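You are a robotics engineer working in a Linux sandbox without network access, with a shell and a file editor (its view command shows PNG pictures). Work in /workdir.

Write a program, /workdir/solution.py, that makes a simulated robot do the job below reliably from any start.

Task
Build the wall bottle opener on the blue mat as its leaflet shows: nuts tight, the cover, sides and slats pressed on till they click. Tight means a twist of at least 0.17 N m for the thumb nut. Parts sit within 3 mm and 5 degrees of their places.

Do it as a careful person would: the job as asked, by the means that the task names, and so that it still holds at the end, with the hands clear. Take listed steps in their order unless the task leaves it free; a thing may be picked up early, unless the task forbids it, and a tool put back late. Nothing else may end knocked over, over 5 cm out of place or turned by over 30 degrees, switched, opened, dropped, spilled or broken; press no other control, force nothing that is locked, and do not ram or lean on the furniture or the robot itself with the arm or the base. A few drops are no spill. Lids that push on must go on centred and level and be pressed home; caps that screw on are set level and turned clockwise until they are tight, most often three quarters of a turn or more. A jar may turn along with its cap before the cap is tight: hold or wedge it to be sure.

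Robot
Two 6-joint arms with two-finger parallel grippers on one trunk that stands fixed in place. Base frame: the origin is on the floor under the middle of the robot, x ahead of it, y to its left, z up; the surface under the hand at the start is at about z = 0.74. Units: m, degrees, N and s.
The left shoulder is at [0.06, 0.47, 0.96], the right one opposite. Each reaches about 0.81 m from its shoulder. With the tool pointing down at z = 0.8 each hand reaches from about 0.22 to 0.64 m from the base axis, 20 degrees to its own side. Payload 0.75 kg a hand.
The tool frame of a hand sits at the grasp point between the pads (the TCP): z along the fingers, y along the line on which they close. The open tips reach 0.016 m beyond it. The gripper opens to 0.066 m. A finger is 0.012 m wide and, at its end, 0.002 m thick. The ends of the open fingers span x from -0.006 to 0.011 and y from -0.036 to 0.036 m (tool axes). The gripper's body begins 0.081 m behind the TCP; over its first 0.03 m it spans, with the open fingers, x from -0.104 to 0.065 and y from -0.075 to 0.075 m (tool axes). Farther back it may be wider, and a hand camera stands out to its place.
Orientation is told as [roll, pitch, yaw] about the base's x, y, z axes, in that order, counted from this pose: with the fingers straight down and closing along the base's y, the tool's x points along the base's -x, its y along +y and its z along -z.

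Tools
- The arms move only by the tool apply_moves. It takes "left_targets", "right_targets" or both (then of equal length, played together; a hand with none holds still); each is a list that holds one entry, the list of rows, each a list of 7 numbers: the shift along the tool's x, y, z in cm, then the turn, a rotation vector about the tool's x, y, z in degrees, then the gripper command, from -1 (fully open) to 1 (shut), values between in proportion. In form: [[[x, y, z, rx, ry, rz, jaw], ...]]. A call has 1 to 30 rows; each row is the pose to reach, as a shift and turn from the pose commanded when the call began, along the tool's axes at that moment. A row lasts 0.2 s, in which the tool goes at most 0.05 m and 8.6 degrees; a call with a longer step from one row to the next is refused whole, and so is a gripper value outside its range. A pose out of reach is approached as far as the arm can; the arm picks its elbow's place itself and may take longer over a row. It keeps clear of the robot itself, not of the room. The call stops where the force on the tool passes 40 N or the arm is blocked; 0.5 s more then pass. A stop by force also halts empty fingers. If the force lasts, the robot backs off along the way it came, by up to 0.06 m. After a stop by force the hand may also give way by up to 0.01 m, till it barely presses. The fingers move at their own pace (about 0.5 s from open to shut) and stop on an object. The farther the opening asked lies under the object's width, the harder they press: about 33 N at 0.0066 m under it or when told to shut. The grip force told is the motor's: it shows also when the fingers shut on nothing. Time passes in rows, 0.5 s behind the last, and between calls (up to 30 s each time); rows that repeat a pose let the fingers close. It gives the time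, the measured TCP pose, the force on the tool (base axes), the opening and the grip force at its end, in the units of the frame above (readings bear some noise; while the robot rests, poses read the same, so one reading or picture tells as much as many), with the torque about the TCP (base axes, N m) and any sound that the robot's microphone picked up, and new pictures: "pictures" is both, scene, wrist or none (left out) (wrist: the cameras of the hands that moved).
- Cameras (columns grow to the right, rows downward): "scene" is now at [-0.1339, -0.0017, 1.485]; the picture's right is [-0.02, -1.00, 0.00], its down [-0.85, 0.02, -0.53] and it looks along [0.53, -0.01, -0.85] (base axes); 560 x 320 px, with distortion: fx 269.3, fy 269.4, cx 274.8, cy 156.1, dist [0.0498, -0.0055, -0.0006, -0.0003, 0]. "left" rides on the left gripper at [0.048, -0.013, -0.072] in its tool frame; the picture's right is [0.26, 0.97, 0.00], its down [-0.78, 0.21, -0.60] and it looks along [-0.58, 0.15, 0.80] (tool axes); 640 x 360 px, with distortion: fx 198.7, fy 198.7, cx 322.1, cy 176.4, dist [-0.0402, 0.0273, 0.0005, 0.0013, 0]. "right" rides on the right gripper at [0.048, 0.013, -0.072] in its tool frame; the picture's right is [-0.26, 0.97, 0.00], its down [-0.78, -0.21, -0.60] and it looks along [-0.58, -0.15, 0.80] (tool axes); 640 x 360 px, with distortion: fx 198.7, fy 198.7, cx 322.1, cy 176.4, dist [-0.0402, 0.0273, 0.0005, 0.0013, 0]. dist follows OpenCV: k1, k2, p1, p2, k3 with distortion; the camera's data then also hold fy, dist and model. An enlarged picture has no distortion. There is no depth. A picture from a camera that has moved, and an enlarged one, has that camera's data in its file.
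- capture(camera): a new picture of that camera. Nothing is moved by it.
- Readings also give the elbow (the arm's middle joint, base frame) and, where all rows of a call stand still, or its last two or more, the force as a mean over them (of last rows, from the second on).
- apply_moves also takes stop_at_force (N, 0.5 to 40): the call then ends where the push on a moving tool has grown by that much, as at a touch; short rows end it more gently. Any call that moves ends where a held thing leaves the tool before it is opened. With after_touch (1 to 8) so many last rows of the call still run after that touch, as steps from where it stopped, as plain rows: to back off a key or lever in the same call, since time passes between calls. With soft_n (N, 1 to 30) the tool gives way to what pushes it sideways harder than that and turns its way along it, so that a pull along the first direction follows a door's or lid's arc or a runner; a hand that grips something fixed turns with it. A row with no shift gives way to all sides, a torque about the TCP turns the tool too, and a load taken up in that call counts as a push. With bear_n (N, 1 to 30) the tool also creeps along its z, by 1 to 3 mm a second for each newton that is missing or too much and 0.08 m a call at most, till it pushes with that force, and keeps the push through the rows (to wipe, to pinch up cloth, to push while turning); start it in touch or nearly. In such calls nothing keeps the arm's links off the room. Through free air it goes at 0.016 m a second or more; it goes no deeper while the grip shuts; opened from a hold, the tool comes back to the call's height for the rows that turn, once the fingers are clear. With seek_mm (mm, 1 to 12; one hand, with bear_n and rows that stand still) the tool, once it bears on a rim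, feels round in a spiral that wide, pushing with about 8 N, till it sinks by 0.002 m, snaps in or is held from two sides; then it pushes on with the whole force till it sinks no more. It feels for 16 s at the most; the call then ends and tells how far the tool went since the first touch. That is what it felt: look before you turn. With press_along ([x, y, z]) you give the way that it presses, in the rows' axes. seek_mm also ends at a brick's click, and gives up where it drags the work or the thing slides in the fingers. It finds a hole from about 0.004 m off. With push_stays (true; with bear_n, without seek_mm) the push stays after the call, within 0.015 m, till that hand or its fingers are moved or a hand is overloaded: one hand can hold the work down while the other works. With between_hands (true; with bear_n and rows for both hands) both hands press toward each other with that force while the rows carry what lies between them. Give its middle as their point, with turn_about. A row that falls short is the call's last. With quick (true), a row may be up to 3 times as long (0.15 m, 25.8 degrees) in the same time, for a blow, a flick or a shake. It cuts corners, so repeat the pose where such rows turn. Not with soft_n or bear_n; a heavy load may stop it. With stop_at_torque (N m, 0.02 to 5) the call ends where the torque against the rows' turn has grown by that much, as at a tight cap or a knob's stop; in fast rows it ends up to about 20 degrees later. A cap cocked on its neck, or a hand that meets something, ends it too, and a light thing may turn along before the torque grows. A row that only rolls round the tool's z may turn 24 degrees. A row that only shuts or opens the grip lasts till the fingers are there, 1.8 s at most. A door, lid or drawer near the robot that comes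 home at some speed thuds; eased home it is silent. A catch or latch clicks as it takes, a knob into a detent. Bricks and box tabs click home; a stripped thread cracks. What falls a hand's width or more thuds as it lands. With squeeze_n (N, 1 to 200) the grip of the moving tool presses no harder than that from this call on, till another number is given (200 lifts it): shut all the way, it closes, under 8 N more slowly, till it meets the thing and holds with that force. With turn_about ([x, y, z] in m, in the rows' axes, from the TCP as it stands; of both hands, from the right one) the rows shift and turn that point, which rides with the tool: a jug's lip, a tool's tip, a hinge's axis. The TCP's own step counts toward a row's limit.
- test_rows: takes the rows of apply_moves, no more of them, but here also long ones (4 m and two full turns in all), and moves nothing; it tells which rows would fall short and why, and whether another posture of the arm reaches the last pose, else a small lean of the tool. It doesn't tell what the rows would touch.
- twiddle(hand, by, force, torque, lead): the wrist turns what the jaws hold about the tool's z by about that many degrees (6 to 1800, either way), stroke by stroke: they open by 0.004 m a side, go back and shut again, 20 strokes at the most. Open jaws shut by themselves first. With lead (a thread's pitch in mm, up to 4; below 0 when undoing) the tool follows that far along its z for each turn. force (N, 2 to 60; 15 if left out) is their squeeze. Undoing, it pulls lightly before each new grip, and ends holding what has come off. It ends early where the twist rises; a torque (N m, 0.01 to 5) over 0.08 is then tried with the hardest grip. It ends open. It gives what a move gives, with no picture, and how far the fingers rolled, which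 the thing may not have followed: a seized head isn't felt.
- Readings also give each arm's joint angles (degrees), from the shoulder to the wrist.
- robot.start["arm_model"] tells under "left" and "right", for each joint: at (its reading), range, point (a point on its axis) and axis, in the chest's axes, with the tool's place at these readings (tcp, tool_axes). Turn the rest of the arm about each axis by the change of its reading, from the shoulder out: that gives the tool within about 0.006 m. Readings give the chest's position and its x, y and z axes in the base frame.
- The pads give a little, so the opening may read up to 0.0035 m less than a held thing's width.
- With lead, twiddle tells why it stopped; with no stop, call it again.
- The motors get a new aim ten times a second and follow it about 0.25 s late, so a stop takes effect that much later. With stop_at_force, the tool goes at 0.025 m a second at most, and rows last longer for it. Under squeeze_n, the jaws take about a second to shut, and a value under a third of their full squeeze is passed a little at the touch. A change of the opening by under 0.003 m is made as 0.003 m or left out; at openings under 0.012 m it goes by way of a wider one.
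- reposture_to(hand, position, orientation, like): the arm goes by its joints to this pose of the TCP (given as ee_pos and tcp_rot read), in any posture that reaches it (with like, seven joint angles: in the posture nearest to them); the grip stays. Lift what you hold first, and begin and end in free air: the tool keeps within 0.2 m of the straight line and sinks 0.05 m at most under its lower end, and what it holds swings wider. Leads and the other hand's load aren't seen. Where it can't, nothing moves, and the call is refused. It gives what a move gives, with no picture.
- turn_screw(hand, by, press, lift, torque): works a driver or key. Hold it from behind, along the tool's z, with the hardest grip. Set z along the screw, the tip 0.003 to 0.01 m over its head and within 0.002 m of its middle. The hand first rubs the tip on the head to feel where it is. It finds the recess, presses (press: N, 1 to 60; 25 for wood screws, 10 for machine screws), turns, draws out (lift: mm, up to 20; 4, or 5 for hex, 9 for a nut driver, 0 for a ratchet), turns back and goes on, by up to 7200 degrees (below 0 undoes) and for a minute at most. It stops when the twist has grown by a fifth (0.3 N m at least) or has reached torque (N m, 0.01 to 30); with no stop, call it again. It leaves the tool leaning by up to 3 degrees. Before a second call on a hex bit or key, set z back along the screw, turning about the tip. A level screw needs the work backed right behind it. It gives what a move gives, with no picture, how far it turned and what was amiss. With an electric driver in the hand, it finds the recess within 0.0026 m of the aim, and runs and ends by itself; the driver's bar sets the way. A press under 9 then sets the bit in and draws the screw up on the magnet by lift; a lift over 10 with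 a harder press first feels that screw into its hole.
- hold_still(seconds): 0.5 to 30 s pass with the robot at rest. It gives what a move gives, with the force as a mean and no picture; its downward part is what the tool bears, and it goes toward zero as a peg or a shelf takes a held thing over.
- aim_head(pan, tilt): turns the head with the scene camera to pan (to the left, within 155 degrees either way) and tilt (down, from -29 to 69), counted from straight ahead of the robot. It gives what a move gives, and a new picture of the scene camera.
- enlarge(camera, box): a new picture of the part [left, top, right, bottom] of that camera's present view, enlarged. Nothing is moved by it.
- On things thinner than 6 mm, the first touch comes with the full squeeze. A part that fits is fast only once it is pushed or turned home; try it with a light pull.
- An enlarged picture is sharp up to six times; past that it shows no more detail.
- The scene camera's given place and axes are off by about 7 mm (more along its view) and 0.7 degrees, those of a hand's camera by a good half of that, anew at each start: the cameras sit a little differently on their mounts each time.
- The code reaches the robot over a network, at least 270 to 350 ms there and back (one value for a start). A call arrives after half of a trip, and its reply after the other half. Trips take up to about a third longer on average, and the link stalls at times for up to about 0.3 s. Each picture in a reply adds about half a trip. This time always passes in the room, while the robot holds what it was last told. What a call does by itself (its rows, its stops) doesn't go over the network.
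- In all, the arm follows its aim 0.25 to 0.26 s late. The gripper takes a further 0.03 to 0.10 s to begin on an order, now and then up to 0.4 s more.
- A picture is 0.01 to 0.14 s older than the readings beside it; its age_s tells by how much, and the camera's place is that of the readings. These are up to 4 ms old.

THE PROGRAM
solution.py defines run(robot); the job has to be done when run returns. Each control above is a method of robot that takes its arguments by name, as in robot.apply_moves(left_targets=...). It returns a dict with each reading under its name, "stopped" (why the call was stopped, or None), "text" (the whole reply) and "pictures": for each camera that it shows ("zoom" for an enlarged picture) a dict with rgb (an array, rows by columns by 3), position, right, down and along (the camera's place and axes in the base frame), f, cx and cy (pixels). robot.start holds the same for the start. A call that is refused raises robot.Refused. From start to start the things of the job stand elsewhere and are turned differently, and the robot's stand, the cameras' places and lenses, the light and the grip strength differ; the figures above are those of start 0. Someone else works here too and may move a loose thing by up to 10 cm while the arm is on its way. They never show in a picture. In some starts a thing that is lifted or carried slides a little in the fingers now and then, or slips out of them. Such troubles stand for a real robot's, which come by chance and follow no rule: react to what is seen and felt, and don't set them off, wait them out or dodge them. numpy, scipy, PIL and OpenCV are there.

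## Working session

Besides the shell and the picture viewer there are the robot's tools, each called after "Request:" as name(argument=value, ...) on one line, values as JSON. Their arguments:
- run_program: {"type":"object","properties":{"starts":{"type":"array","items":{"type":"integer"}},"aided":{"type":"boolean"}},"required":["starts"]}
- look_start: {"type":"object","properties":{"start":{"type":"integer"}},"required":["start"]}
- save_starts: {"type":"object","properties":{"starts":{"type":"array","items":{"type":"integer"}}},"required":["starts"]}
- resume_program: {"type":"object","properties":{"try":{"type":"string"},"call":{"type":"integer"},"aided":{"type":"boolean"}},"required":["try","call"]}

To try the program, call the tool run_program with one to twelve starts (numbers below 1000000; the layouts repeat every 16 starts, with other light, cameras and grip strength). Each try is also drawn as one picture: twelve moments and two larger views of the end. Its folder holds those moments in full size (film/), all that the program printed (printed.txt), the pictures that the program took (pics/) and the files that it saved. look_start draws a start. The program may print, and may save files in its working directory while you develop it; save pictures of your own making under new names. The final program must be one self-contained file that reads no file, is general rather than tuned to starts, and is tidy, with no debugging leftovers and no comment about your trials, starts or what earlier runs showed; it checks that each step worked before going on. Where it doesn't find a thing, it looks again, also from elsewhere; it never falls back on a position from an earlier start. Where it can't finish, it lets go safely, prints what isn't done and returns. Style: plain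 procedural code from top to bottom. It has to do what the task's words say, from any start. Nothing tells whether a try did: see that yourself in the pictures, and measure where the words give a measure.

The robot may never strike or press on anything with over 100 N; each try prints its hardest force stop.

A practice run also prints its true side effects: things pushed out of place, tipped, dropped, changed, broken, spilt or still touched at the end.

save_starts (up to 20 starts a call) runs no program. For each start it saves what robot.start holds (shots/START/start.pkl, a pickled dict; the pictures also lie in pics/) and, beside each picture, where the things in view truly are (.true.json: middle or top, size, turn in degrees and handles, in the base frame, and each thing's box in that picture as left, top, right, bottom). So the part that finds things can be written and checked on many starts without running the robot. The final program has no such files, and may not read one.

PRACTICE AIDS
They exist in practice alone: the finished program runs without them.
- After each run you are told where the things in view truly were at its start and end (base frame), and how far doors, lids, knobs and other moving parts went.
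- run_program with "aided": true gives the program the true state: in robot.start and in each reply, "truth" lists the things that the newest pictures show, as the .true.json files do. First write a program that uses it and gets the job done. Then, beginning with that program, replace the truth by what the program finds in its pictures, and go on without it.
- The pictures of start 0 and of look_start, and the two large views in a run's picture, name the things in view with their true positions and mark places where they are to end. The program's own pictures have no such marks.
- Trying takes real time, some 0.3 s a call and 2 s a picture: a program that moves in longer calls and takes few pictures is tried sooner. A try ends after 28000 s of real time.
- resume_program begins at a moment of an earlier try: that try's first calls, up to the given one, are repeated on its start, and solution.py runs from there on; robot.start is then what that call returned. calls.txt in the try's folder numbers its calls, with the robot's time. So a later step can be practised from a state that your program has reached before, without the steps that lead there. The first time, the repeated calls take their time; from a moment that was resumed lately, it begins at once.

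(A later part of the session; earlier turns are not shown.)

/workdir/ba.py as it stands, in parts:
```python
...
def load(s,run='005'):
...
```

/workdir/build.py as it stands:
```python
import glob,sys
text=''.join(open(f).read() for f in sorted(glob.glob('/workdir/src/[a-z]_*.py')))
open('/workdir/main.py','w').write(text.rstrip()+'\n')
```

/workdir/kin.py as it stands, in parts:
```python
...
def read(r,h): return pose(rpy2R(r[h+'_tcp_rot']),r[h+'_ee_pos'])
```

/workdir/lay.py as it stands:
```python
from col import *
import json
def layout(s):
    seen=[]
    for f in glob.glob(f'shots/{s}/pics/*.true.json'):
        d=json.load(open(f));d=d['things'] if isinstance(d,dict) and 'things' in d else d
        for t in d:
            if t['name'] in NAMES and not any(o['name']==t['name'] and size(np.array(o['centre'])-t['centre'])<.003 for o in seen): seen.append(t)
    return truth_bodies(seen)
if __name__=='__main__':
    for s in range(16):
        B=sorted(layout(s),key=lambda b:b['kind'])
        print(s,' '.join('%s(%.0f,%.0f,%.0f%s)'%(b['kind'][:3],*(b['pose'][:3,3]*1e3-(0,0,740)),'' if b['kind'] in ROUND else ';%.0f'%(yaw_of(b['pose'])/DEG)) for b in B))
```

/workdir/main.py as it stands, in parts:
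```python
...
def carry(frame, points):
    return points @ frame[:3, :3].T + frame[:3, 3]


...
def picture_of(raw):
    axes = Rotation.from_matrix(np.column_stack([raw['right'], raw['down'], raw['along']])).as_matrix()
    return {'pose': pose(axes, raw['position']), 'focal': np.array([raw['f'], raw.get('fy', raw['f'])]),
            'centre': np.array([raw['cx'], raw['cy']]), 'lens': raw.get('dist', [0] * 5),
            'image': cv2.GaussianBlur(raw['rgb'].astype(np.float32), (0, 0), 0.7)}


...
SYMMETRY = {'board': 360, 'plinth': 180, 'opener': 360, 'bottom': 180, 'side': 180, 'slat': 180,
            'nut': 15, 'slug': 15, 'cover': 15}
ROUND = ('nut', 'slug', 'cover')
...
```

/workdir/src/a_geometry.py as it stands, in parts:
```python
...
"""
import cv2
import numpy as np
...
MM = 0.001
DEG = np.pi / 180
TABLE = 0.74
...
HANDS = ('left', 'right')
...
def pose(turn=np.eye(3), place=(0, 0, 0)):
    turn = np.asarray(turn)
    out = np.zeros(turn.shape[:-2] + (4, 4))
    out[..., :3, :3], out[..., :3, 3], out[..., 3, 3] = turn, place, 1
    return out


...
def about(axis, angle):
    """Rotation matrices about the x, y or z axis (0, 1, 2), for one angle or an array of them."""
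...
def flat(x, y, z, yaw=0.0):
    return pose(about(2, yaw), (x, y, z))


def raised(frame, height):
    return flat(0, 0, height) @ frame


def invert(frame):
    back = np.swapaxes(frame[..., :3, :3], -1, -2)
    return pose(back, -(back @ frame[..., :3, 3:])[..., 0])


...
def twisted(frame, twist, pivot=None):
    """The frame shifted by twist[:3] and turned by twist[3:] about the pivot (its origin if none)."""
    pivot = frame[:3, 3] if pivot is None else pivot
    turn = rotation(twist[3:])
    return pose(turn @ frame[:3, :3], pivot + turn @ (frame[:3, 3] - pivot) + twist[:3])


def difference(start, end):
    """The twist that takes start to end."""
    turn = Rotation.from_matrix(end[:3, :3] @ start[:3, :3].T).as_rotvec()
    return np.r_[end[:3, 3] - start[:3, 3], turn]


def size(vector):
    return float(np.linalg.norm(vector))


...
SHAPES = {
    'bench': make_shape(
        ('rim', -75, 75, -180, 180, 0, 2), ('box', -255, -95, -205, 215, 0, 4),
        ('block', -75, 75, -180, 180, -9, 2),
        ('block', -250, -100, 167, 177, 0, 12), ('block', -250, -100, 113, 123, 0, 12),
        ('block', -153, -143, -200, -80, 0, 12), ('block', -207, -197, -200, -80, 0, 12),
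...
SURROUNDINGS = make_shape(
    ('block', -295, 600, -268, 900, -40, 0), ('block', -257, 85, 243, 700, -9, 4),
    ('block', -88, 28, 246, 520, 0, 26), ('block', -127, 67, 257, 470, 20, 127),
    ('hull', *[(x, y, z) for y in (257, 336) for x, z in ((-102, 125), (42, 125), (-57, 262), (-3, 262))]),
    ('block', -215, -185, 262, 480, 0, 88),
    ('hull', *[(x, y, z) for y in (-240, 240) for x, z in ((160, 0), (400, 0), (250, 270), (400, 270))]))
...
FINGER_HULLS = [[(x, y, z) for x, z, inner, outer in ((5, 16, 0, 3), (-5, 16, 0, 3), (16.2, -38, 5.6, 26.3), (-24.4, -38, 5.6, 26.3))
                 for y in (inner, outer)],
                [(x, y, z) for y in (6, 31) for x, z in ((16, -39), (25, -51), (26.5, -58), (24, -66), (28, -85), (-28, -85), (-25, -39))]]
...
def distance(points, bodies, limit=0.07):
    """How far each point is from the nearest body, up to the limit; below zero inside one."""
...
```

```bash
cd /workdir; cat band.py; python3 band.py | tail -12; python3 - <<'E'
import pickle
s=pickle.load(open('shots/3/start.pkl','rb'))
print([ (j['range']) for j in s['arm_model']['left']['joints']] if 'joints' in s['arm_model']['left'] else s['arm_model']['left'])
print(s.keys())
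E
```

```text
from kin import *
import pickle,glob
np.set_printoptions(precision=2,suppress=True,linewidth=200)
L=pickle.load(open(sorted(glob.glob('runs/*/log.pkl'))[-1],'rb'));h='right';p0=None
f=lambda a,k=2:' '.join('%5.*f'%(k,x) for x in a)
for e in L:
    T=read(e,h);q=ik(h,T);qc=ik(h,e['cmd'][h])
    if p0 is not None:print(e['tag'].ljust(7),f((T[:3,3]-p0)*1e3,1),'|',f(np.degrees(qc-q)))
    p0=T[:3,3]
y1force  -0.2   1.4  -0.1 |  0.33 -0.66 -0.77 -0.11 -0.28  0.38
y1force   0.9   0.9  -0.1 |  0.41 -0.78 -0.56 -0.17 -0.37  0.49
y1force  -0.4   0.7   0.2 |  0.40 -0.65 -0.74 -0.17 -0.30  0.48
y1force  -0.1   1.4  -0.5 |  0.40 -0.74 -0.69 -0.33 -0.27  0.61
y1force  -0.3   0.4  -0.5 |  0.40 -0.70 -0.83 -0.27 -0.27  0.47
y1force   0.5   1.3  -0.8 |  0.42 -0.88 -0.65 -0.28 -0.27  0.49
y1force   0.1   1.4   0.5 |  0.39 -0.90 -0.49 -0.27 -0.40  0.46
y1force  -0.1   0.3   0.1 |  0.46 -0.77 -0.72 -0.39 -0.30  0.70
still    -0.1   1.0  -0.2 |  0.37 -0.88 -0.60 -0.33 -0.22  0.57
still     0.0   0.8   0.1 |  0.31 -0.98 -0.37 -0.28 -0.34  0.48
still     0.0   0.5  -0.1 |  0.28 -1.02 -0.36 -0.25 -0.22  0.43
still    -0.2   0.0   0.1 |  0.26 -0.98 -0.41 -0.24 -0.21  0.40
{'at': [40.04, 5.71, 0.0, 81.73, -0.01, 93.79, 39.92], 'range': [[-175.0, 175.0], [-104.0, 70.0], [0.0, 0.0], [2.0, 178.0], [-175.0, 175.0], [-105.0, 126.0], [-175.0, 175.0]], 'point': [[0.06, 0.47, -0.048], [0.06, 0.47, 0.0], [0.06, 0.47, 0.0], [0.1282, 0.4127, 0.2926], [0.2812, 0.2841, 0.3015], [0.3577, 0.2198, 0.306], [0.3559, 0.2213, 0.2013]], 'axis': [[0.0, 0.0, -1.0], [0.6434, 0.7655, 0.0], [0.0, 0.0, 0.0], [0.6434, 0.7655, 0.0], [-0.7648, 0.6427, -0.0447], [0.6434, 0.7655, 0.0001], [0.0163, -0.0139, 0.9998]], 'slides': [False, False, False, False, False, False, False], 'tcp': [0.3545, 0.2226, 0.1063], 'tool_axes':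 [[-0.9999, 0.0013, 0.0155], [0.0015, 0.9999, 0.0138], [-0.0155, 0.0139, -0.9998]]}
dict_keys(['stopped', 'text', 'clock', 'left_ee_pos', 'left_tcp_rot', 'left_wrist_force', 'left_moment', 'left_finger_gap', 'left_finger_force', 'left_joint angles', 'left_elbow', 'right_ee_pos', 'right_tcp_rot', 'right_wrist_force', 'right_moment', 'right_finger_gap', 'right_finger_force', 'right_joint angles', 'right_elbow', 'chest position', 'chest axes', 'head pan, tilt', 'pictures', 'arm_model'])
```

```bash
cd /workdir; cat > src/d_arms.py <<'E'
# ---------------------------------------------------------------- the arms

DOWN = np.diag([-1.0, 1.0, -1.0])
FLANGE = about(1, np.pi / 2)
SHOULDERS = {'left': np.array([0.06, 0.47, 0.96]), 'right': np.array([0.06, -0.47, 0.96])}
UPPER_ARM, FOREARM, HAND = np.array([0.05955, 0, 0.3]), 0.3, 0.19974
FULL_OPENING = 0.066
JOINT_RANGE = np.array([(-170, -40, 24, -168, 10, -170), (170, 68, 160, 168, 120, 170)]) * DEG
# How far each joint's command leads its reading when it turns backward and forward.
PLAY = np.array([(-0.35, -1.9, -1.3, -0.3, -0.35, -0.4), (0.35, -0.5, -0.1, 0.3, 0.3, 0.4)]) * DEG
# An arm's errors: joint offsets, sag, the shoulder's place, and a lasting and a passing twist of the tool.
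ERROR_SIZES = np.r_[np.array([1.5, 1.5, 1.5, 2.5, 2, 1.5, 0.4, 0.4, 0.6]) * DEG, [0.004] * 3,
                    [0.005] * 3, [0.6 * DEG] * 3, [0.0012] * 3, [0.25 * DEG] * 3]


def arm_at(hand, joints):
    """The tool's pose and the elbow's place at these joint angles."""
    waist, shoulder, elbow, roll, pitch, twist = np.moveaxis(joints, -1, 0)
    fore = about(2, waist) @ about(1, shoulder + elbow - np.pi / 2)
    last = fore @ about(0, roll) @ about(1, pitch) @ about(0, twist)
    middle = SHOULDERS[hand] + about(2, waist) @ about(1, shoulder) @ UPPER_ARM
    return pose(last @ FLANGE, middle + FOREARM * fore[..., 0] + HAND * last[..., 0]), middle


def joints_at(hand, tool):
    x, y, z = np.moveaxis(tool[..., :3, 3] - HAND * tool[..., :3, 2] - SHOULDERS[hand], -1, 0)
    upper, span = size(UPPER_ARM), np.sqrt(x * x + y * y + z * z)
    waist, slope = np.arctan2(y, x), np.arctan2(np.hypot(x, y), z)
    rise, drop = [np.arccos(np.clip((a * a + span ** 2 - b * b) / (2 * a * span), -1, 1)) for a, b in ((upper, FOREARM), (FOREARM, upper))]
    shoulder = slope - rise - np.arctan2(UPPER_ARM[0], UPPER_ARM[2])
    wrist = about(1, np.pi / 2 - slope - drop) @ about(2, -waist) @ tool[..., :3, :3] @ FLANGE.T
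    return np.stack([waist, shoulder, slope + drop - shoulder, np.arctan2(wrist[..., 1, 0], -wrist[..., 2, 0]),
                     np.arccos(np.clip(wrist[..., 0, 0], -1, 1)), np.arctan2(wrist[..., 0, 1], wrist[..., 0, 2])], -1)


def joint_errors(joints, error):
    _, shoulder, elbow, roll, pitch, _ = np.moveaxis(joints, -1, 0)
    fore = shoulder + elbow
    levers = np.stack([np.sin(shoulder) + np.sin(fore) - 1.5, np.sin(fore) - 0.9, np.sin(fore + pitch * np.cos(roll)) / 2], -1)
    return error[:6] + (2 * levers * error[6:9]) @ np.eye(6)[[1, 2, 4]]


def tool_error(error):
    return twisted(np.eye(4), error[12:18] + error[18:])


def true_tool(arm, joints, error):
    """Where the tool that carries the camera truly is at these readings."""
    return pose(place=error[9:12]) @ arm_at(arm['hand'], joints + joint_errors(joints, error))[0] @ tool_error(error)


def grip_pose(arm):
    return true_tool(arm, arm['joints'], arm['error']) @ arm['fingers']


def joints_for(arm, grip):
    """The readings at which the fingers truly have this pose."""
    error = arm['error']
    true = joints_at(arm['hand'], pose(place=-error[9:12]) @ grip @ invert(tool_error(error) @ arm['fingers']))
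    joints = true
    for _ in range(3):
        joints = true - joint_errors(joints, error)
    return joints


def joint_margin(joints):
    return np.minimum(joints - JOINT_RANGE[0], JOINT_RANGE[1] - joints).min(-1)


def read_pose(reply, hand):
    turn = Rotation.from_euler('xyz', reply[hand + '_tcp_rot'], degrees=True).as_matrix()
    return pose(turn @ DOWN, reply[hand + '_ee_pos'])


def make_arm(robot, hand):
    tool = read_pose(robot.start, hand)
    return {'robot': robot, 'hand': hand, 'aim': tool, 'joints': joints_at(hand, tool), 'seen at': joints_at(hand, tool),
            'opening': FULL_OPENING, 'gap': FULL_OPENING, 'play': PLAY.copy(), 'error': np.zeros(24), 'doubt': np.diag(ERROR_SIZES ** 2),
            'mount': invert(tool) @ picture_of(robot.start['pictures'][hand])['pose'], 'fingers': np.eye(4), 'held': None}


def note(arm, reply):
    hand = arm['hand']
    arm.update(joints=joints_at(hand, read_pose(reply, hand)), gap=reply[hand + '_finger_gap'])
    if reply['stopped'] or any('out of reach' in key for key in reply):
        arm['aim'] = arm_at(hand, arm['joints'] + PLAY.mean(0))[0]
        arm['play'] = PLAY.copy()
    return reply


def send(arm, aims, **options):
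    """Runs the rows that lead through these commanded poses."""
    jaw = float(np.clip(1 - 2 * arm['opening'] / FULL_OPENING, -1, 1))
    steps = invert(arm['aim']) @ np.array(aims)
    turns = Rotation.from_matrix(steps[:, :3, :3]).as_rotvec(degrees=True)
    rows = np.column_stack([steps[:, :3, 3] * 100, turns, np.full(len(steps), jaw)]).tolist()
    reply = arm['robot'].apply_moves(**{arm['hand'] + '_targets': [rows]}, **options)
    arm['aim'] = aims[-1]
    return note(arm, reply)


def between(start, end, step, turn=6 * DEG):
    """Poses along the straight way from start to end, without the start."""
    twist = difference(start, end)
    count = int(max(size(twist[:3]) / step, size(twist[3:]) / turn)) + 1
    return [twisted(start, twist * (k + 1) / count) for k in range(count)]


def follow(arm, path, free=True, **options):
    """Moves through a list of joint readings, with each joint's command leading by its play.

    In free air the play is measured anew on the way. Returns the last reply.
    """
    before = arm['joints']
    travel = np.diff([before, *path], axis=0)
    share = np.clip(0.5 + travel * len(path) / (0.2 * DEG), 0, 1)
    aims, last = [], arm['aim']
    for goal in arm_at(arm['hand'], np.array(path) + arm['play'][0] + share * np.diff(arm['play'], axis=0))[0]:
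        aims += between(last, goal, 0.045, 7.5 * DEG)
        last = goal
    for first in range(0, len(aims), 20):
        reply = send(arm, aims[first:first + 20], **options)
        if reply['stopped']:
            return reply
    if free:
        lead = joints_at(arm['hand'], arm['aim']) - arm['joints']
        for side in (0, 1):
            turned = (share[-1] == side) & (np.abs(arm['joints'] - before) > 0.1 * DEG)
            change = np.where(turned, lead - arm['play'][side], 0)
            arm['play'][side] += 0.7 * change
            arm['play'][1 - side] += 0.3 * change
    return reply


def move(arm, goal, step=0.015, free=True, **options):
    """Takes the fingers straight to this pose."""
    return follow(arm, joints_for(arm, np.array(between(grip_pose(arm), goal, step))), free, **options)


def set_opening(arm, opening, **options):
    arm['opening'] = opening
    return send(arm, [arm['aim']] * 2, **options)


def reposture(arm, joints):
    """Goes to these readings by the robot's own way, after which its commanded pose is known."""
    aim = arm_at(arm['hand'], joints + PLAY.mean(0))[0]
    angles = Rotation.from_matrix(aim[:3, :3] @ DOWN).as_euler('xyz', degrees=True)
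    reply = arm['robot'].reposture_to(hand=arm['hand'], position=aim[:3, 3].tolist(), orientation=angles.tolist())
    arm.update(aim=aim, play=PLAY.copy())
    return note(arm, reply)


def age_errors(arm):
    """Forgets the passing part of the arm's error as far as it has moved since its last picture."""
    kept = 0.97 * np.exp(-size((arm['joints'] - arm['seen at']) * (1, 1, 1, 0.4, 0.4, 0.3)) / (25 * DEG))
    scale = np.r_[np.ones(18), np.full(6, kept)]
    arm['error'] = arm['error'] * scale
    arm['doubt'] = arm['doubt'] * np.outer(scale, scale) + np.diag((1 - scale ** 2) * ERROR_SIZES ** 2)
    arm['seen at'] = arm['joints']


def error_slopes(arm):
    """The twist of the true tool for a unit of each error."""
    tool = true_tool(arm, arm['joints'], arm['error'])
    return np.column_stack([difference(tool, true_tool(arm, arm['joints'], arm['error'] + 1e-5 * unit)) for unit in np.eye(24)]) / 1e-5


def learn_errors(arm, slopes, group):
    """Takes over what a fit has shown about the tool's pose."""
    gain = arm['doubt'] @ slopes.T @ np.linalg.inv(group['twists']).T
    arm['error'] = arm['error'] + gain @ group['moved']
    arm['doubt'] = arm['doubt'] - gain @ (np.eye(6) - group['doubt']) @ gain.T


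E
cat > src/e_plan.py <<'E'
# ---------------------------------------------------------------- planning grasps and ways

# Boxes round the right gripper's body in the tool's frame; the left one is its mirror image.
GRIPPER_BOXES = [(-28, 28, -75, 75, -112, -83), (-104, -28, -25, 25, -130, -83), (-28, 28, -32, 32, -200, -112),
                 (36, 60, 1, 25, -92, -68), (28, 64, -8, 32, -104, -84)]
ARM_RADIUS = 0.04
LEANS = np.arange(-35, 66, 5) * DEG
# Grasps of each part: places of the fingertips' middle (mm), turns of the closing line (degrees),
# the width between the fingers (mm) and a cost.
GRASPS = {
    'plinth': [([(x, 0, 1) for x in range(-54, 55, 9)], (0, 180), 52, 0)],
    'opener': [([(x, 0, -1) for x in range(-48, 49, 8)], (0, 180), 42, 0)],
    'nut': [([(0, 0, 10.5)], range(0, 360, 10), 23.6, 0)],
    'slug': [([(0, 0, 12)], range(0, 360, 10), 20, 0)],
    'cover': [([(0, 0, 11)], range(0, 360, 10), 36, 0)],
    'bottom': [([(x, 0, 33) for x in range(-24, 25, 8)], (0, 180), 8, 0)],
    'side': [([(x, 0, 36) for x in range(-36, 37, 9)], (0, 180), 12, 0),
             ([(x, 0, 57) for x in (-29, 29)], range(0, 360, 10), 6, 4)],
    'slat': [([(0, y, 3) for y in range(-30, 31, 10)], (90, 270), 34, 0)],
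}
TIP = np.array([0, 0, 0.013])


def surface_points(low, high, gap):
    axes = [np.linspace(a, b, int((b - a) / gap) + 2) for a, b in zip(low, high)]
    points = np.stack(np.meshgrid(*axes), -1).reshape(-1, 3)
    return points[((points == low) | (points == high)).any(1)]


def gripper_points(hand, opening):
    """Points on the fingers and on the gripper's body, in the tool's frame."""
    tip, root = np.array(FINGER_HULLS[0]).reshape(2, 4, 3)
    rings = [tip + share * (root - tip) for share in np.linspace(0, 1, 9) ** 1.5]
    finger = np.vstack([*rings, *[(ring[:2] + ring[2:]) / 2 for ring in rings], FINGER_HULLS[1]]) * MM + (0, opening / 2, 0)
    body = np.vstack([surface_points(box[0::2], box[1::2], 25) for box in GRIPPER_BOXES]) * MM
    return np.vstack([finger, finger * (1, -1, 1)]), body * (1, -1 if hand == 'left' else 1, 1)


def placed(frames, points):
    return points @ np.swapaxes(frames[..., :3, :3], -1, -2) + frames[..., None, :3, 3]


def clearance(arm, grips, opening, obstacles, load=None):
    """The room left round the fingers, and round the rest of the arm, at each of these poses."""
    fingers, body = gripper_points(arm['hand'], opening)
    if load is not None:
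        fingers = np.vstack([fingers, load])
    elbow = arm_at(arm['hand'], joints_for(arm, grips))[1]
    wrist = grips[:, :3, 3] - HAND * grips[:, :3, 2]
    forearm = wrist[:, None] + np.linspace(0, 1, 10)[:, None] * (elbow - wrist)[:, None]
    rest = np.minimum(distance(placed(grips, body), obstacles, 0.03).min(1), distance(forearm, obstacles).min(1) - ARM_RADIUS)
    return distance(placed(grips, fingers), obstacles, 0.03).min(1), rest


def hand_pose(point, turn, lean):
    """The tool's pose with its fingertips round a point. A lean above zero lowers the camera."""
    axes = about(2, turn) @ DOWN @ about(1, -lean)
    return pose(axes, point - axes @ TIP)


def pose_costs(arm, grips, opening, obstacles, rise):
    """How awkward it is to come down by the rise to each pose; infinite where it can't be done."""
    costs = np.zeros(len(grips))
    for height in (0, rise):
        margin = joint_margin(joints_for(arm, raised(grips, height)))
        costs += np.where(margin > 0, 2.5 * np.exp(-np.maximum(margin, 0) / (5 * DEG)), np.inf)
    for height in (0, rise):
        left = np.nonzero(costs < np.inf)[0]
        if len(left):
            fingers, rest = clearance(arm, raised(grips[left], height), opening, obstacles)
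            room = np.minimum(fingers, rest / 2 - 0.001)
            costs[left] += np.where(room > 0, 4 * np.exp(-np.maximum(room, 0) / 0.002), np.inf)
    return costs


def grasp_options(kind):
    """Grasps of a part in its own frame, with their widths and costs."""
    options = []
    for points, turns, width, cost in GRASPS[kind]:
        for point, turn, lean in itertools.product(points, turns, LEANS):
            awkward = cost + ((lean - 20 * DEG) / (25 * DEG)) ** 2 + (np.hypot(*point[:2]) / 28) ** 2
            options.append((hand_pose(np.array(point) * MM, turn * DEG, lean), width * MM, awkward, lean))
    return [np.array(column) for column in zip(*options)]


def open_for(width):
    return min(FULL_OPENING, width + 0.014)


def plan_transfer(arms, part, goal, obstacles):
    """The cheapest way for one hand to take a part to its goal; or None."""
    kind = part['kind']
    grasps, widths, awkward, leans = grasp_options(kind)
    turns = [0] if kind in ROUND else range(0, 360, SYMMETRY[kind])
    best = {'cost': np.inf}
    for arm, width in itertools.product(arms, np.unique(widths)):
        some = np.nonzero(widths == width)[0]
        taking = awkward[some] + pose_costs(arm, part['pose'] @ grasps[some], open_for(width), obstacles, 0.04)
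        for turn in turns:
            end = goal @ flat(0, 0, 0, turn * DEG)
            setting = pose_costs(arm, end @ grasps[some], width + 0.006, obstacles, 0.035)
            alike = leans[some, None] == leans[some] if kind in ROUND else np.eye(len(some), dtype=bool)
            costs = np.where(alike, taking[:, None] + setting, np.inf)
            first, second = some[list(np.unravel_index(costs.argmin(), costs.shape))]
            if costs.min() < best['cost']:
                best = {'cost': costs.min(), 'arm': arm, 'grasp': grasps[first], 'width': width, 'lean': leans[first],
                        'goal': end @ grasps[second] @ invert(grasps[first])}
    return best if best['cost'] < np.inf else None


E
sed -i 's/^import cv2$/import itertools\n\nimport cv2/' src/a_geometry.py; python3 build.py
cat > t_plan.py <<'E'
from lay import *
import sys
PL={'plinth':[(-90,0,20,0)],'opener':[(-90,0,30,0)],'nut':[(-135,0,35,0),(-45,0,35,0)],'slug':[(16,0,20,0)],'cover':[(16,0,20,0)],'bottom':[(147,0,12,90)],'side':[(108,43,12,0),(108,-43,12,0)],'slat':[(137,0,64.5,0),(79,0,64.5,0)]}
class R: start=pickle.load(open('shots/0/start.pkl','rb'))
arms=[make_arm(R,h) for h in HANDS]
for s in map(int,sys.argv[1:]):
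    t0=time.time();B=layout(s);board=[b for b in B if b['kind']=='board'][0];c=[b for b in B if b['kind']=='bottom'][0]['pose']
    M=flat(c[0,3]+.122,c[1,3],TABLE);fix=[{'kind':'bench','shape':SHAPES['bench'],'pose':M},{'kind':'s','shape':SURROUNDINGS,'pose':M}]
    if sum(b['kind']=='nut' for b in B)<2:B.append({'kind':'nut','shape':SHAPES['nut'],'pose':flat(.505,.04,TABLE)})
    out=[]
    for k in PL:
        for p,(u,v,z,y) in zip([b for b in B if b['kind']==k],PL[k]):
            goal=board['pose']@flat(u*MM,v*MM,z*MM,y*DEG)
            pl=plan_transfer(arms,p,goal,fix+[b for b in B if b is not p])
            out.append(k[:3]+(':NONE' if pl is None else ':%s%.0f/%.0f%s'%(pl['arm']['hand'][0],pl['lean']/DEG,pl['cost'],'P' if pl['width']<.007 else '')));p['pose']=goal
    print(s,'%.0fs'%(time.time()-t0),' '.join(out))
E
(python3 t_plan.py 0 1 2 3 4 5 6 7 & python3 t_plan.py 8 9 10 11 12 13 14 15 > /tmp/b.txt; wait); cat /tmp/b.txt
```

```text
0 36s pli:NONE ope:NONE nut:l30/2 nut:l40/3 slu:l25/4 cov:r35/1 bot:r25/0 sid:r40/3 sid:r25/0 sla:r20/0 sla:r30/1
1 32s pli:NONE ope:NONE nut:l35/1 nut:l35/2 slu:l25/4 cov:NONE bot:l40/2 sid:l40/4 sid:l25/0 sla:l30/3 sla:l25/1
2 17s pli:NONE ope:NONE nut:l40/2 nut:l20/3 slu:r45/7 cov:r45/3 bot:r30/1 sid:r30/6P sid:r30/1 sla:r30/1 sla:r40/2
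3 40s pli:NONE ope:NONE nut:l40/2 nut:l25/3 slu:r35/5 cov:r35/1 bot:r25/0 sid:r40/3 sid:r25/0 sla:r20/0 sla:r30/1
4 29s pli:NONE ope:NONE nut:l30/2 nut:l40/10 slu:r30/4 cov:r30/1 bot:r25/0 sid:r35/2 sid:r20/0 sla:r20/0 sla:r20/0
5 21s pli:NONE ope:NONE nut:l40/2 nut:l25/4 slu:l20/3 cov:l55/10 bot:l50/6 sid:l45/7P sid:l35/1 sla:l50/5 sla:l35/2
6 31s pli:NONE ope:NONE nut:l35/2 nut:l15/1 slu:l25/4 cov:r35/1 bot:r25/0 sid:r40/3 sid:r25/0 sla:r20/0 sla:r30/1
7 21s pli:NONE ope:NONE nut:l25/1 nut:l35/1 slu:NONE cov:NONE bot:r40/2 sid:r40/6P sid:r40/2 sla:r35/2 sla:r50/9
8 35s pli:NONE ope:NONE nut:l15/0 nut:l35/3 slu:l40/6 cov:NONE bot:l40/2 sid:l40/4 sid:l25/0 sla:l35/2 sla:l25/1
9 24s pli:NONE ope:NONE nut:l35/1 nut:l30/5 slu:NONE cov:NONE bot:r40/2 sid:r40/6P sid:r40/2 sla:r35/2 sla:NONE
10 26s pli:NONE ope:NONE nut:NONE nut:l40/2 slu:r40/6 cov:r40/3 bot:l20/0 sid:l20/0 sid:l10/1 sla:l25/1 sla:NONE
11 39s pli:NONE ope:NONE nut:l20/1 nut:l-25/4 slu:NONE cov:NONE bot:l40/2 sid:l40/4 sid:l25/0 sla:l35/2 sla:l25/1
12 33s pli:NONE ope:NONE nut:NONE nut:l40/5 slu:r20/3 cov:r25/1 bot:r20/0 sid:r25/1 sid:r20/0 sla:r15/0 sla:r15/0
13 27s pli:NONE ope:NONE nut:l40/2 nut:l30/4 slu:r35/5 cov:r35/1 bot:r25/0 sid:r40/3 sid:r25/0 sla:r20/0 sla:r30/1
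14 35s pli:NONE ope:NONE nut:l45/2 nut:NONE slu:r35/5 cov:r35/2 bot:r25/0 sid:r40/3 sid:r25/0 sla:r15/1 sla:r30/1
15 16s pli:NONE ope:NONE nut:l40/3 nut:l-30/6 slu:r20/4 cov:r25/1 bot:r20/0 sid:r30/1 sid:r20/0 sla:r15/0 sla:r20/0
```

```bash
cd /workdir; python3 - <<'E'
s=open('src/e_plan.py').read()
a=s.index('def pose_costs');s=s[:a]
s=s.replace("""    'plinth': [([(x, 0, 1) for x in range(-54, 55, 9)], (0, 180), 52, 0)],
    'opener': [([(x, 0, -1) for x in range(-48, 49, 8)], (0, 180), 42, 0)],
    'nut': [([(0, 0, 10.5)], range(0, 360, 10), 23.6, 0)],
    'slug': [([(0, 0, 12)], range(0, 360, 10), 20, 0)],""","""    'plinth': [([(x, 0, 4) for x in range(-54, 55, 9)], (0, 180), 52, 0)],
    'opener': [([(x, 0, 2) for x in range(-48, 49, 8)], (0, 180), 42, 0)],
    'nut': [([(0, 0, 12)], range(0, 360, 10), 23.6, 0)],
    'slug': [([(0, 0, 12)], range(0, 360, 10), 20, 0)],""")
s=s.replace("TIP = np.array([0, 0, 0.013])\n","""TIP = np.array([0, 0, 0.013])
# How far over its place a part is let go where the fingers can't follow it all the way.
DROP = {'plinth': 0.005, 'opener': 0.007, 'slug': 0.004}
HOVER = 0.035
""")
s+='''def reach_costs(arm, grips):
    margin = np.minimum(*[joint_margin(joints_for(arm, raised(grips, height))) for height in (0, HOVER)])
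    return np.where(margin > 0, 5 * np.exp(-np.abs(margin) / (5 * DEG)), np.inf)


def room_costs(arm, grips, opening, obstacles):
    fingers, rest = clearance(arm, np.vstack([grips, raised(grips, HOVER)]), opening, obstacles)
    room = np.minimum(fingers, rest / 2 - 0.001).reshape(2, -1).min(0)
    return np.where(room > 0, 5 * np.exp(-np.abs(room) / 0.002), np.inf)


def cheapest(arm, awkward, stages, obstacles, limit=np.inf):
    """The best row of poses, with one pose out of each stage's row: its cost and those poses.

    A stage is an array of rows of poses and the fingers' opening. Room is checked only for the leaders.
    """
    costs = [reach_costs(arm, poses) for poses, _ in stages]
    checked = [cost == np.inf for cost in costs]
    while True:
        total = awkward + sum(cost.min(1) for cost in costs)
        leaders = np.argsort(total)[:6]
        if total[leaders[0]] >= limit:
            return np.inf, None
        picks = [(leaders[0], cost[leaders[0]].argmin()) for cost in costs]
        if all(done[pick] for done, pick in zip(checked, picks)):
            return total[leaders[0]], [poses[pick] for (poses, _), pick in zip(stages, picks)]
        for (poses, opening), cost, done in zip(stages, costs, checked):
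            todo = np.zeros(cost.shape, bool)
            todo[leaders[:, None], np.argsort(cost[leaders], kind='stable')[:, :3]] = True
            todo &= ~done
            if todo.any():
                cost[todo] += room_costs(arm, poses[todo], opening, obstacles)
                done |= todo


def open_for(width):
    return min(FULL_OPENING, width + 0.014)


def plan_transfer(arms, part, goal, obstacles, drop=0.0, limit=np.inf):
    """The cheapest way for one hand to take a part to its goal; or None."""
    kind, best = part['kind'], None
    ends = np.array([goal @ flat(0, 0, 0, turn * DEG) for turn in range(0, 360, 360 if kind in ROUND else SYMMETRY[kind])])
    for arm, (points, turns, width, extra) in itertools.product(arms, GRASPS[kind]):
        rows = list(itertools.product(points, [turns] if kind in ROUND else [[turn] for turn in turns], LEANS))
        grasps = np.array([hand_pose(np.array(point) * MM, np.array(row) * DEG, lean) for point, row, lean in rows])
        awkward = np.array([extra + ((lean / DEG - 20) / 25) ** 2 + (np.hypot(*point[:2]) / 28) ** 2 for point, _, lean in rows])
        stages = [(part['pose'] @ grasps, open_for(width * MM)), (raised(ends @ grasps, drop), width * MM + 0.006)]
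        cost, poses = cheapest(arm, awkward, stages, obstacles, limit)
        if poses is not None:
            grasp, limit = invert(part['pose']) @ poses[0], cost
            best = {'cost': cost, 'arm': arm, 'grasp': grasp, 'width': width * MM, 'goal': raised(poses[1], -drop) @ invert(grasp)}
    return best


def plan_way(arm, goal, obstacles):
    """Joint readings that lead to the goal's clear of everything, with the arm raised as far as needed; or None."""
    start = arm['joints']
    load = None if arm['held'] is None else carry(arm['held']['grip'], arm['held']['shape']['corners'])
    best = (-0.006, None)
    for lift, fold in itertools.product((0, 4, 8, 13, 20, 28), (0, 12, 30)):
        up = np.array([0, -lift - fold, fold, 0, 0, 0]) * DEG
        corners, path = [start, start + up, goal + up, goal], [start]
        for first, last in zip(corners, corners[1:]):
            twist = difference(*arm_at(arm['hand'], np.array([first, last]))[0])
            count = int(np.ceil(max(size(twist[:3]) / 0.025, np.abs(last - first).max() / (5 * DEG))))
            path += list(np.linspace(first, last, count + 1)[1:])
        path = np.array(path)
        if joint_margin(path).min() < min(0, joint_margin(path[[0, -1]]).min()) - 1e-6:
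            continue
        grips = true_tool(arm, path, arm['error']) @ arm['fingers']
        room = np.minimum(*clearance(arm, grips, arm['opening'], obstacles, load))
        needed = [0.8 * room[end] + 0.15 * np.linalg.norm(grips[:, :3, 3] - grips[end, :3, 3], axis=1) for end in (0, -1)]
        spare = (room - np.minimum(0.022, np.minimum(*needed))).min()
        if spare > best[0] and len(path) > 1 and room[1:].min() > 0:
            best = (spare, path[1:])
        if best[0] >= 0:
            break
    return best[1]


'''
s=s.replace("""    axes = about(2, turn) @ DOWN @ about(1, -lean)
    return pose(axes, point - axes @ TIP)""","""    axes = about(2, turn) @ DOWN @ about(1, -lean)
    return pose(axes, point - axes @ TIP)""")
open('src/e_plan.py','w').write(s)
s=open('src/d_arms.py').read()
s=s.replace("[0.004] * 3,\n","0.01, 0.01, 0.004,\n")
open('src/d_arms.py','w').write(s)
s=open('t_plan.py').read()
s=s.replace("if b is not p])","if b is not p],DROP.get(k,0))").replace("pl['lean']/DEG","-np.arcsin(pl['grasp'][2,0])/DEG")
open('t_plan.py','w').write(s)
E
python3 build.py;(python3 t_plan.py 0 1 2 3 4 5 6 7 & python3 t_plan.py 8 9 10 11 12 13 14 15 > /tmp/b.txt; wait); cat /tmp/b.txt
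```

```text
0 2s pli:l15/1 ope:l15/1 nut:l25/2 nut:l40/2 slu:l25/2 cov:r35/2 bot:r25/0 sid:r40/3 sid:r25/0 sla:r20/1 sla:r30/1
1 2s pli:l15/1 ope:l10/1 nut:l35/1 nut:l35/3 slu:l30/2 cov:NONE bot:l40/2 sid:l40/4 sid:l25/0 sla:l30/3 sla:l25/1
2 1s pli:l20/3 ope:l20/4 nut:l40/1 nut:l20/4 slu:r45/5 cov:r45/4 bot:r35/1 sid:r30/6P sid:r30/1 sla:r30/1 sla:r40/2
3 2s pli:l15/1 ope:l15/1 nut:l40/1 nut:l25/3 slu:r35/3 cov:r35/2 bot:r25/0 sid:r40/3 sid:r25/0 sla:r20/1 sla:r30/1
4 1s pli:NONE ope:NONE nut:l25/1 nut:l40/9 slu:r30/2 cov:r30/1 bot:r25/0 sid:r35/2 sid:r20/0 sla:r20/0 sla:r20/1
5 2s pli:l15/1 ope:l15/1 nut:l40/1 nut:l25/4 slu:l20/1 cov:l55/12 bot:l50/7 sid:l45/7P sid:l35/1 sla:l50/6 sla:l35/2
6 2s pli:l15/1 ope:l15/1 nut:l35/2 nut:l15/1 slu:l25/2 cov:r35/2 bot:r25/0 sid:r40/3 sid:r25/0 sla:r20/1 sla:r30/1
7 1s pli:l20/1 ope:l20/1 nut:l20/0 nut:l35/1 slu:NONE cov:NONE bot:r40/3 sid:r40/7P sid:r40/3 sla:r35/2 sla:r50/11
8 2s pli:l15/1 ope:l10/1 nut:l20/0 nut:l35/2 slu:l45/5 cov:NONE bot:l40/2 sid:l40/4 sid:l25/0 sla:l35/2 sla:l25/1
9 1s pli:l20/1 ope:l20/2 nut:l35/1 nut:l30/4 slu:NONE cov:NONE bot:r40/3 sid:r40/7P sid:r40/3 sla:r35/2 sla:NONE
10 1s pli:r25/9 ope:NONE nut:NONE nut:l35/2 slu:r40/4 cov:r40/4 bot:l20/0 sid:l20/0 sid:l10/2 sla:l25/1 sla:NONE
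11 2s pli:l10/1 ope:l10/1 nut:l30/1 nut:l45/4 slu:NONE cov:NONE bot:l40/2 sid:l40/4 sid:l25/0 sla:l35/2 sla:l25/1
12 1s pli:NONE ope:NONE nut:NONE nut:l45/4 slu:r20/1 cov:r25/1 bot:r20/0 sid:r25/1 sid:r20/0 sla:r15/0 sla:r15/0
13 2s pli:l15/1 ope:l15/1 nut:l40/1 nut:l30/3 slu:r35/3 cov:r35/2 bot:r25/0 sid:r40/3 sid:r25/0 sla:r20/1 sla:r30/1
14 2s pli:l15/1 ope:l15/1 nut:l45/2 nut:NONE slu:r35/3 cov:r35/2 bot:r25/0 sid:r40/3 sid:r25/0 sla:r15/1 sla:r30/1
15 2s pli:l15/2 ope:l15/2 nut:l35/2 nut:l-30/6 slu:r20/3 cov:r30/1 bot:r20/0 sid:r30/1 sid:r20/0 sla:r15/0 sla:r20/0
```

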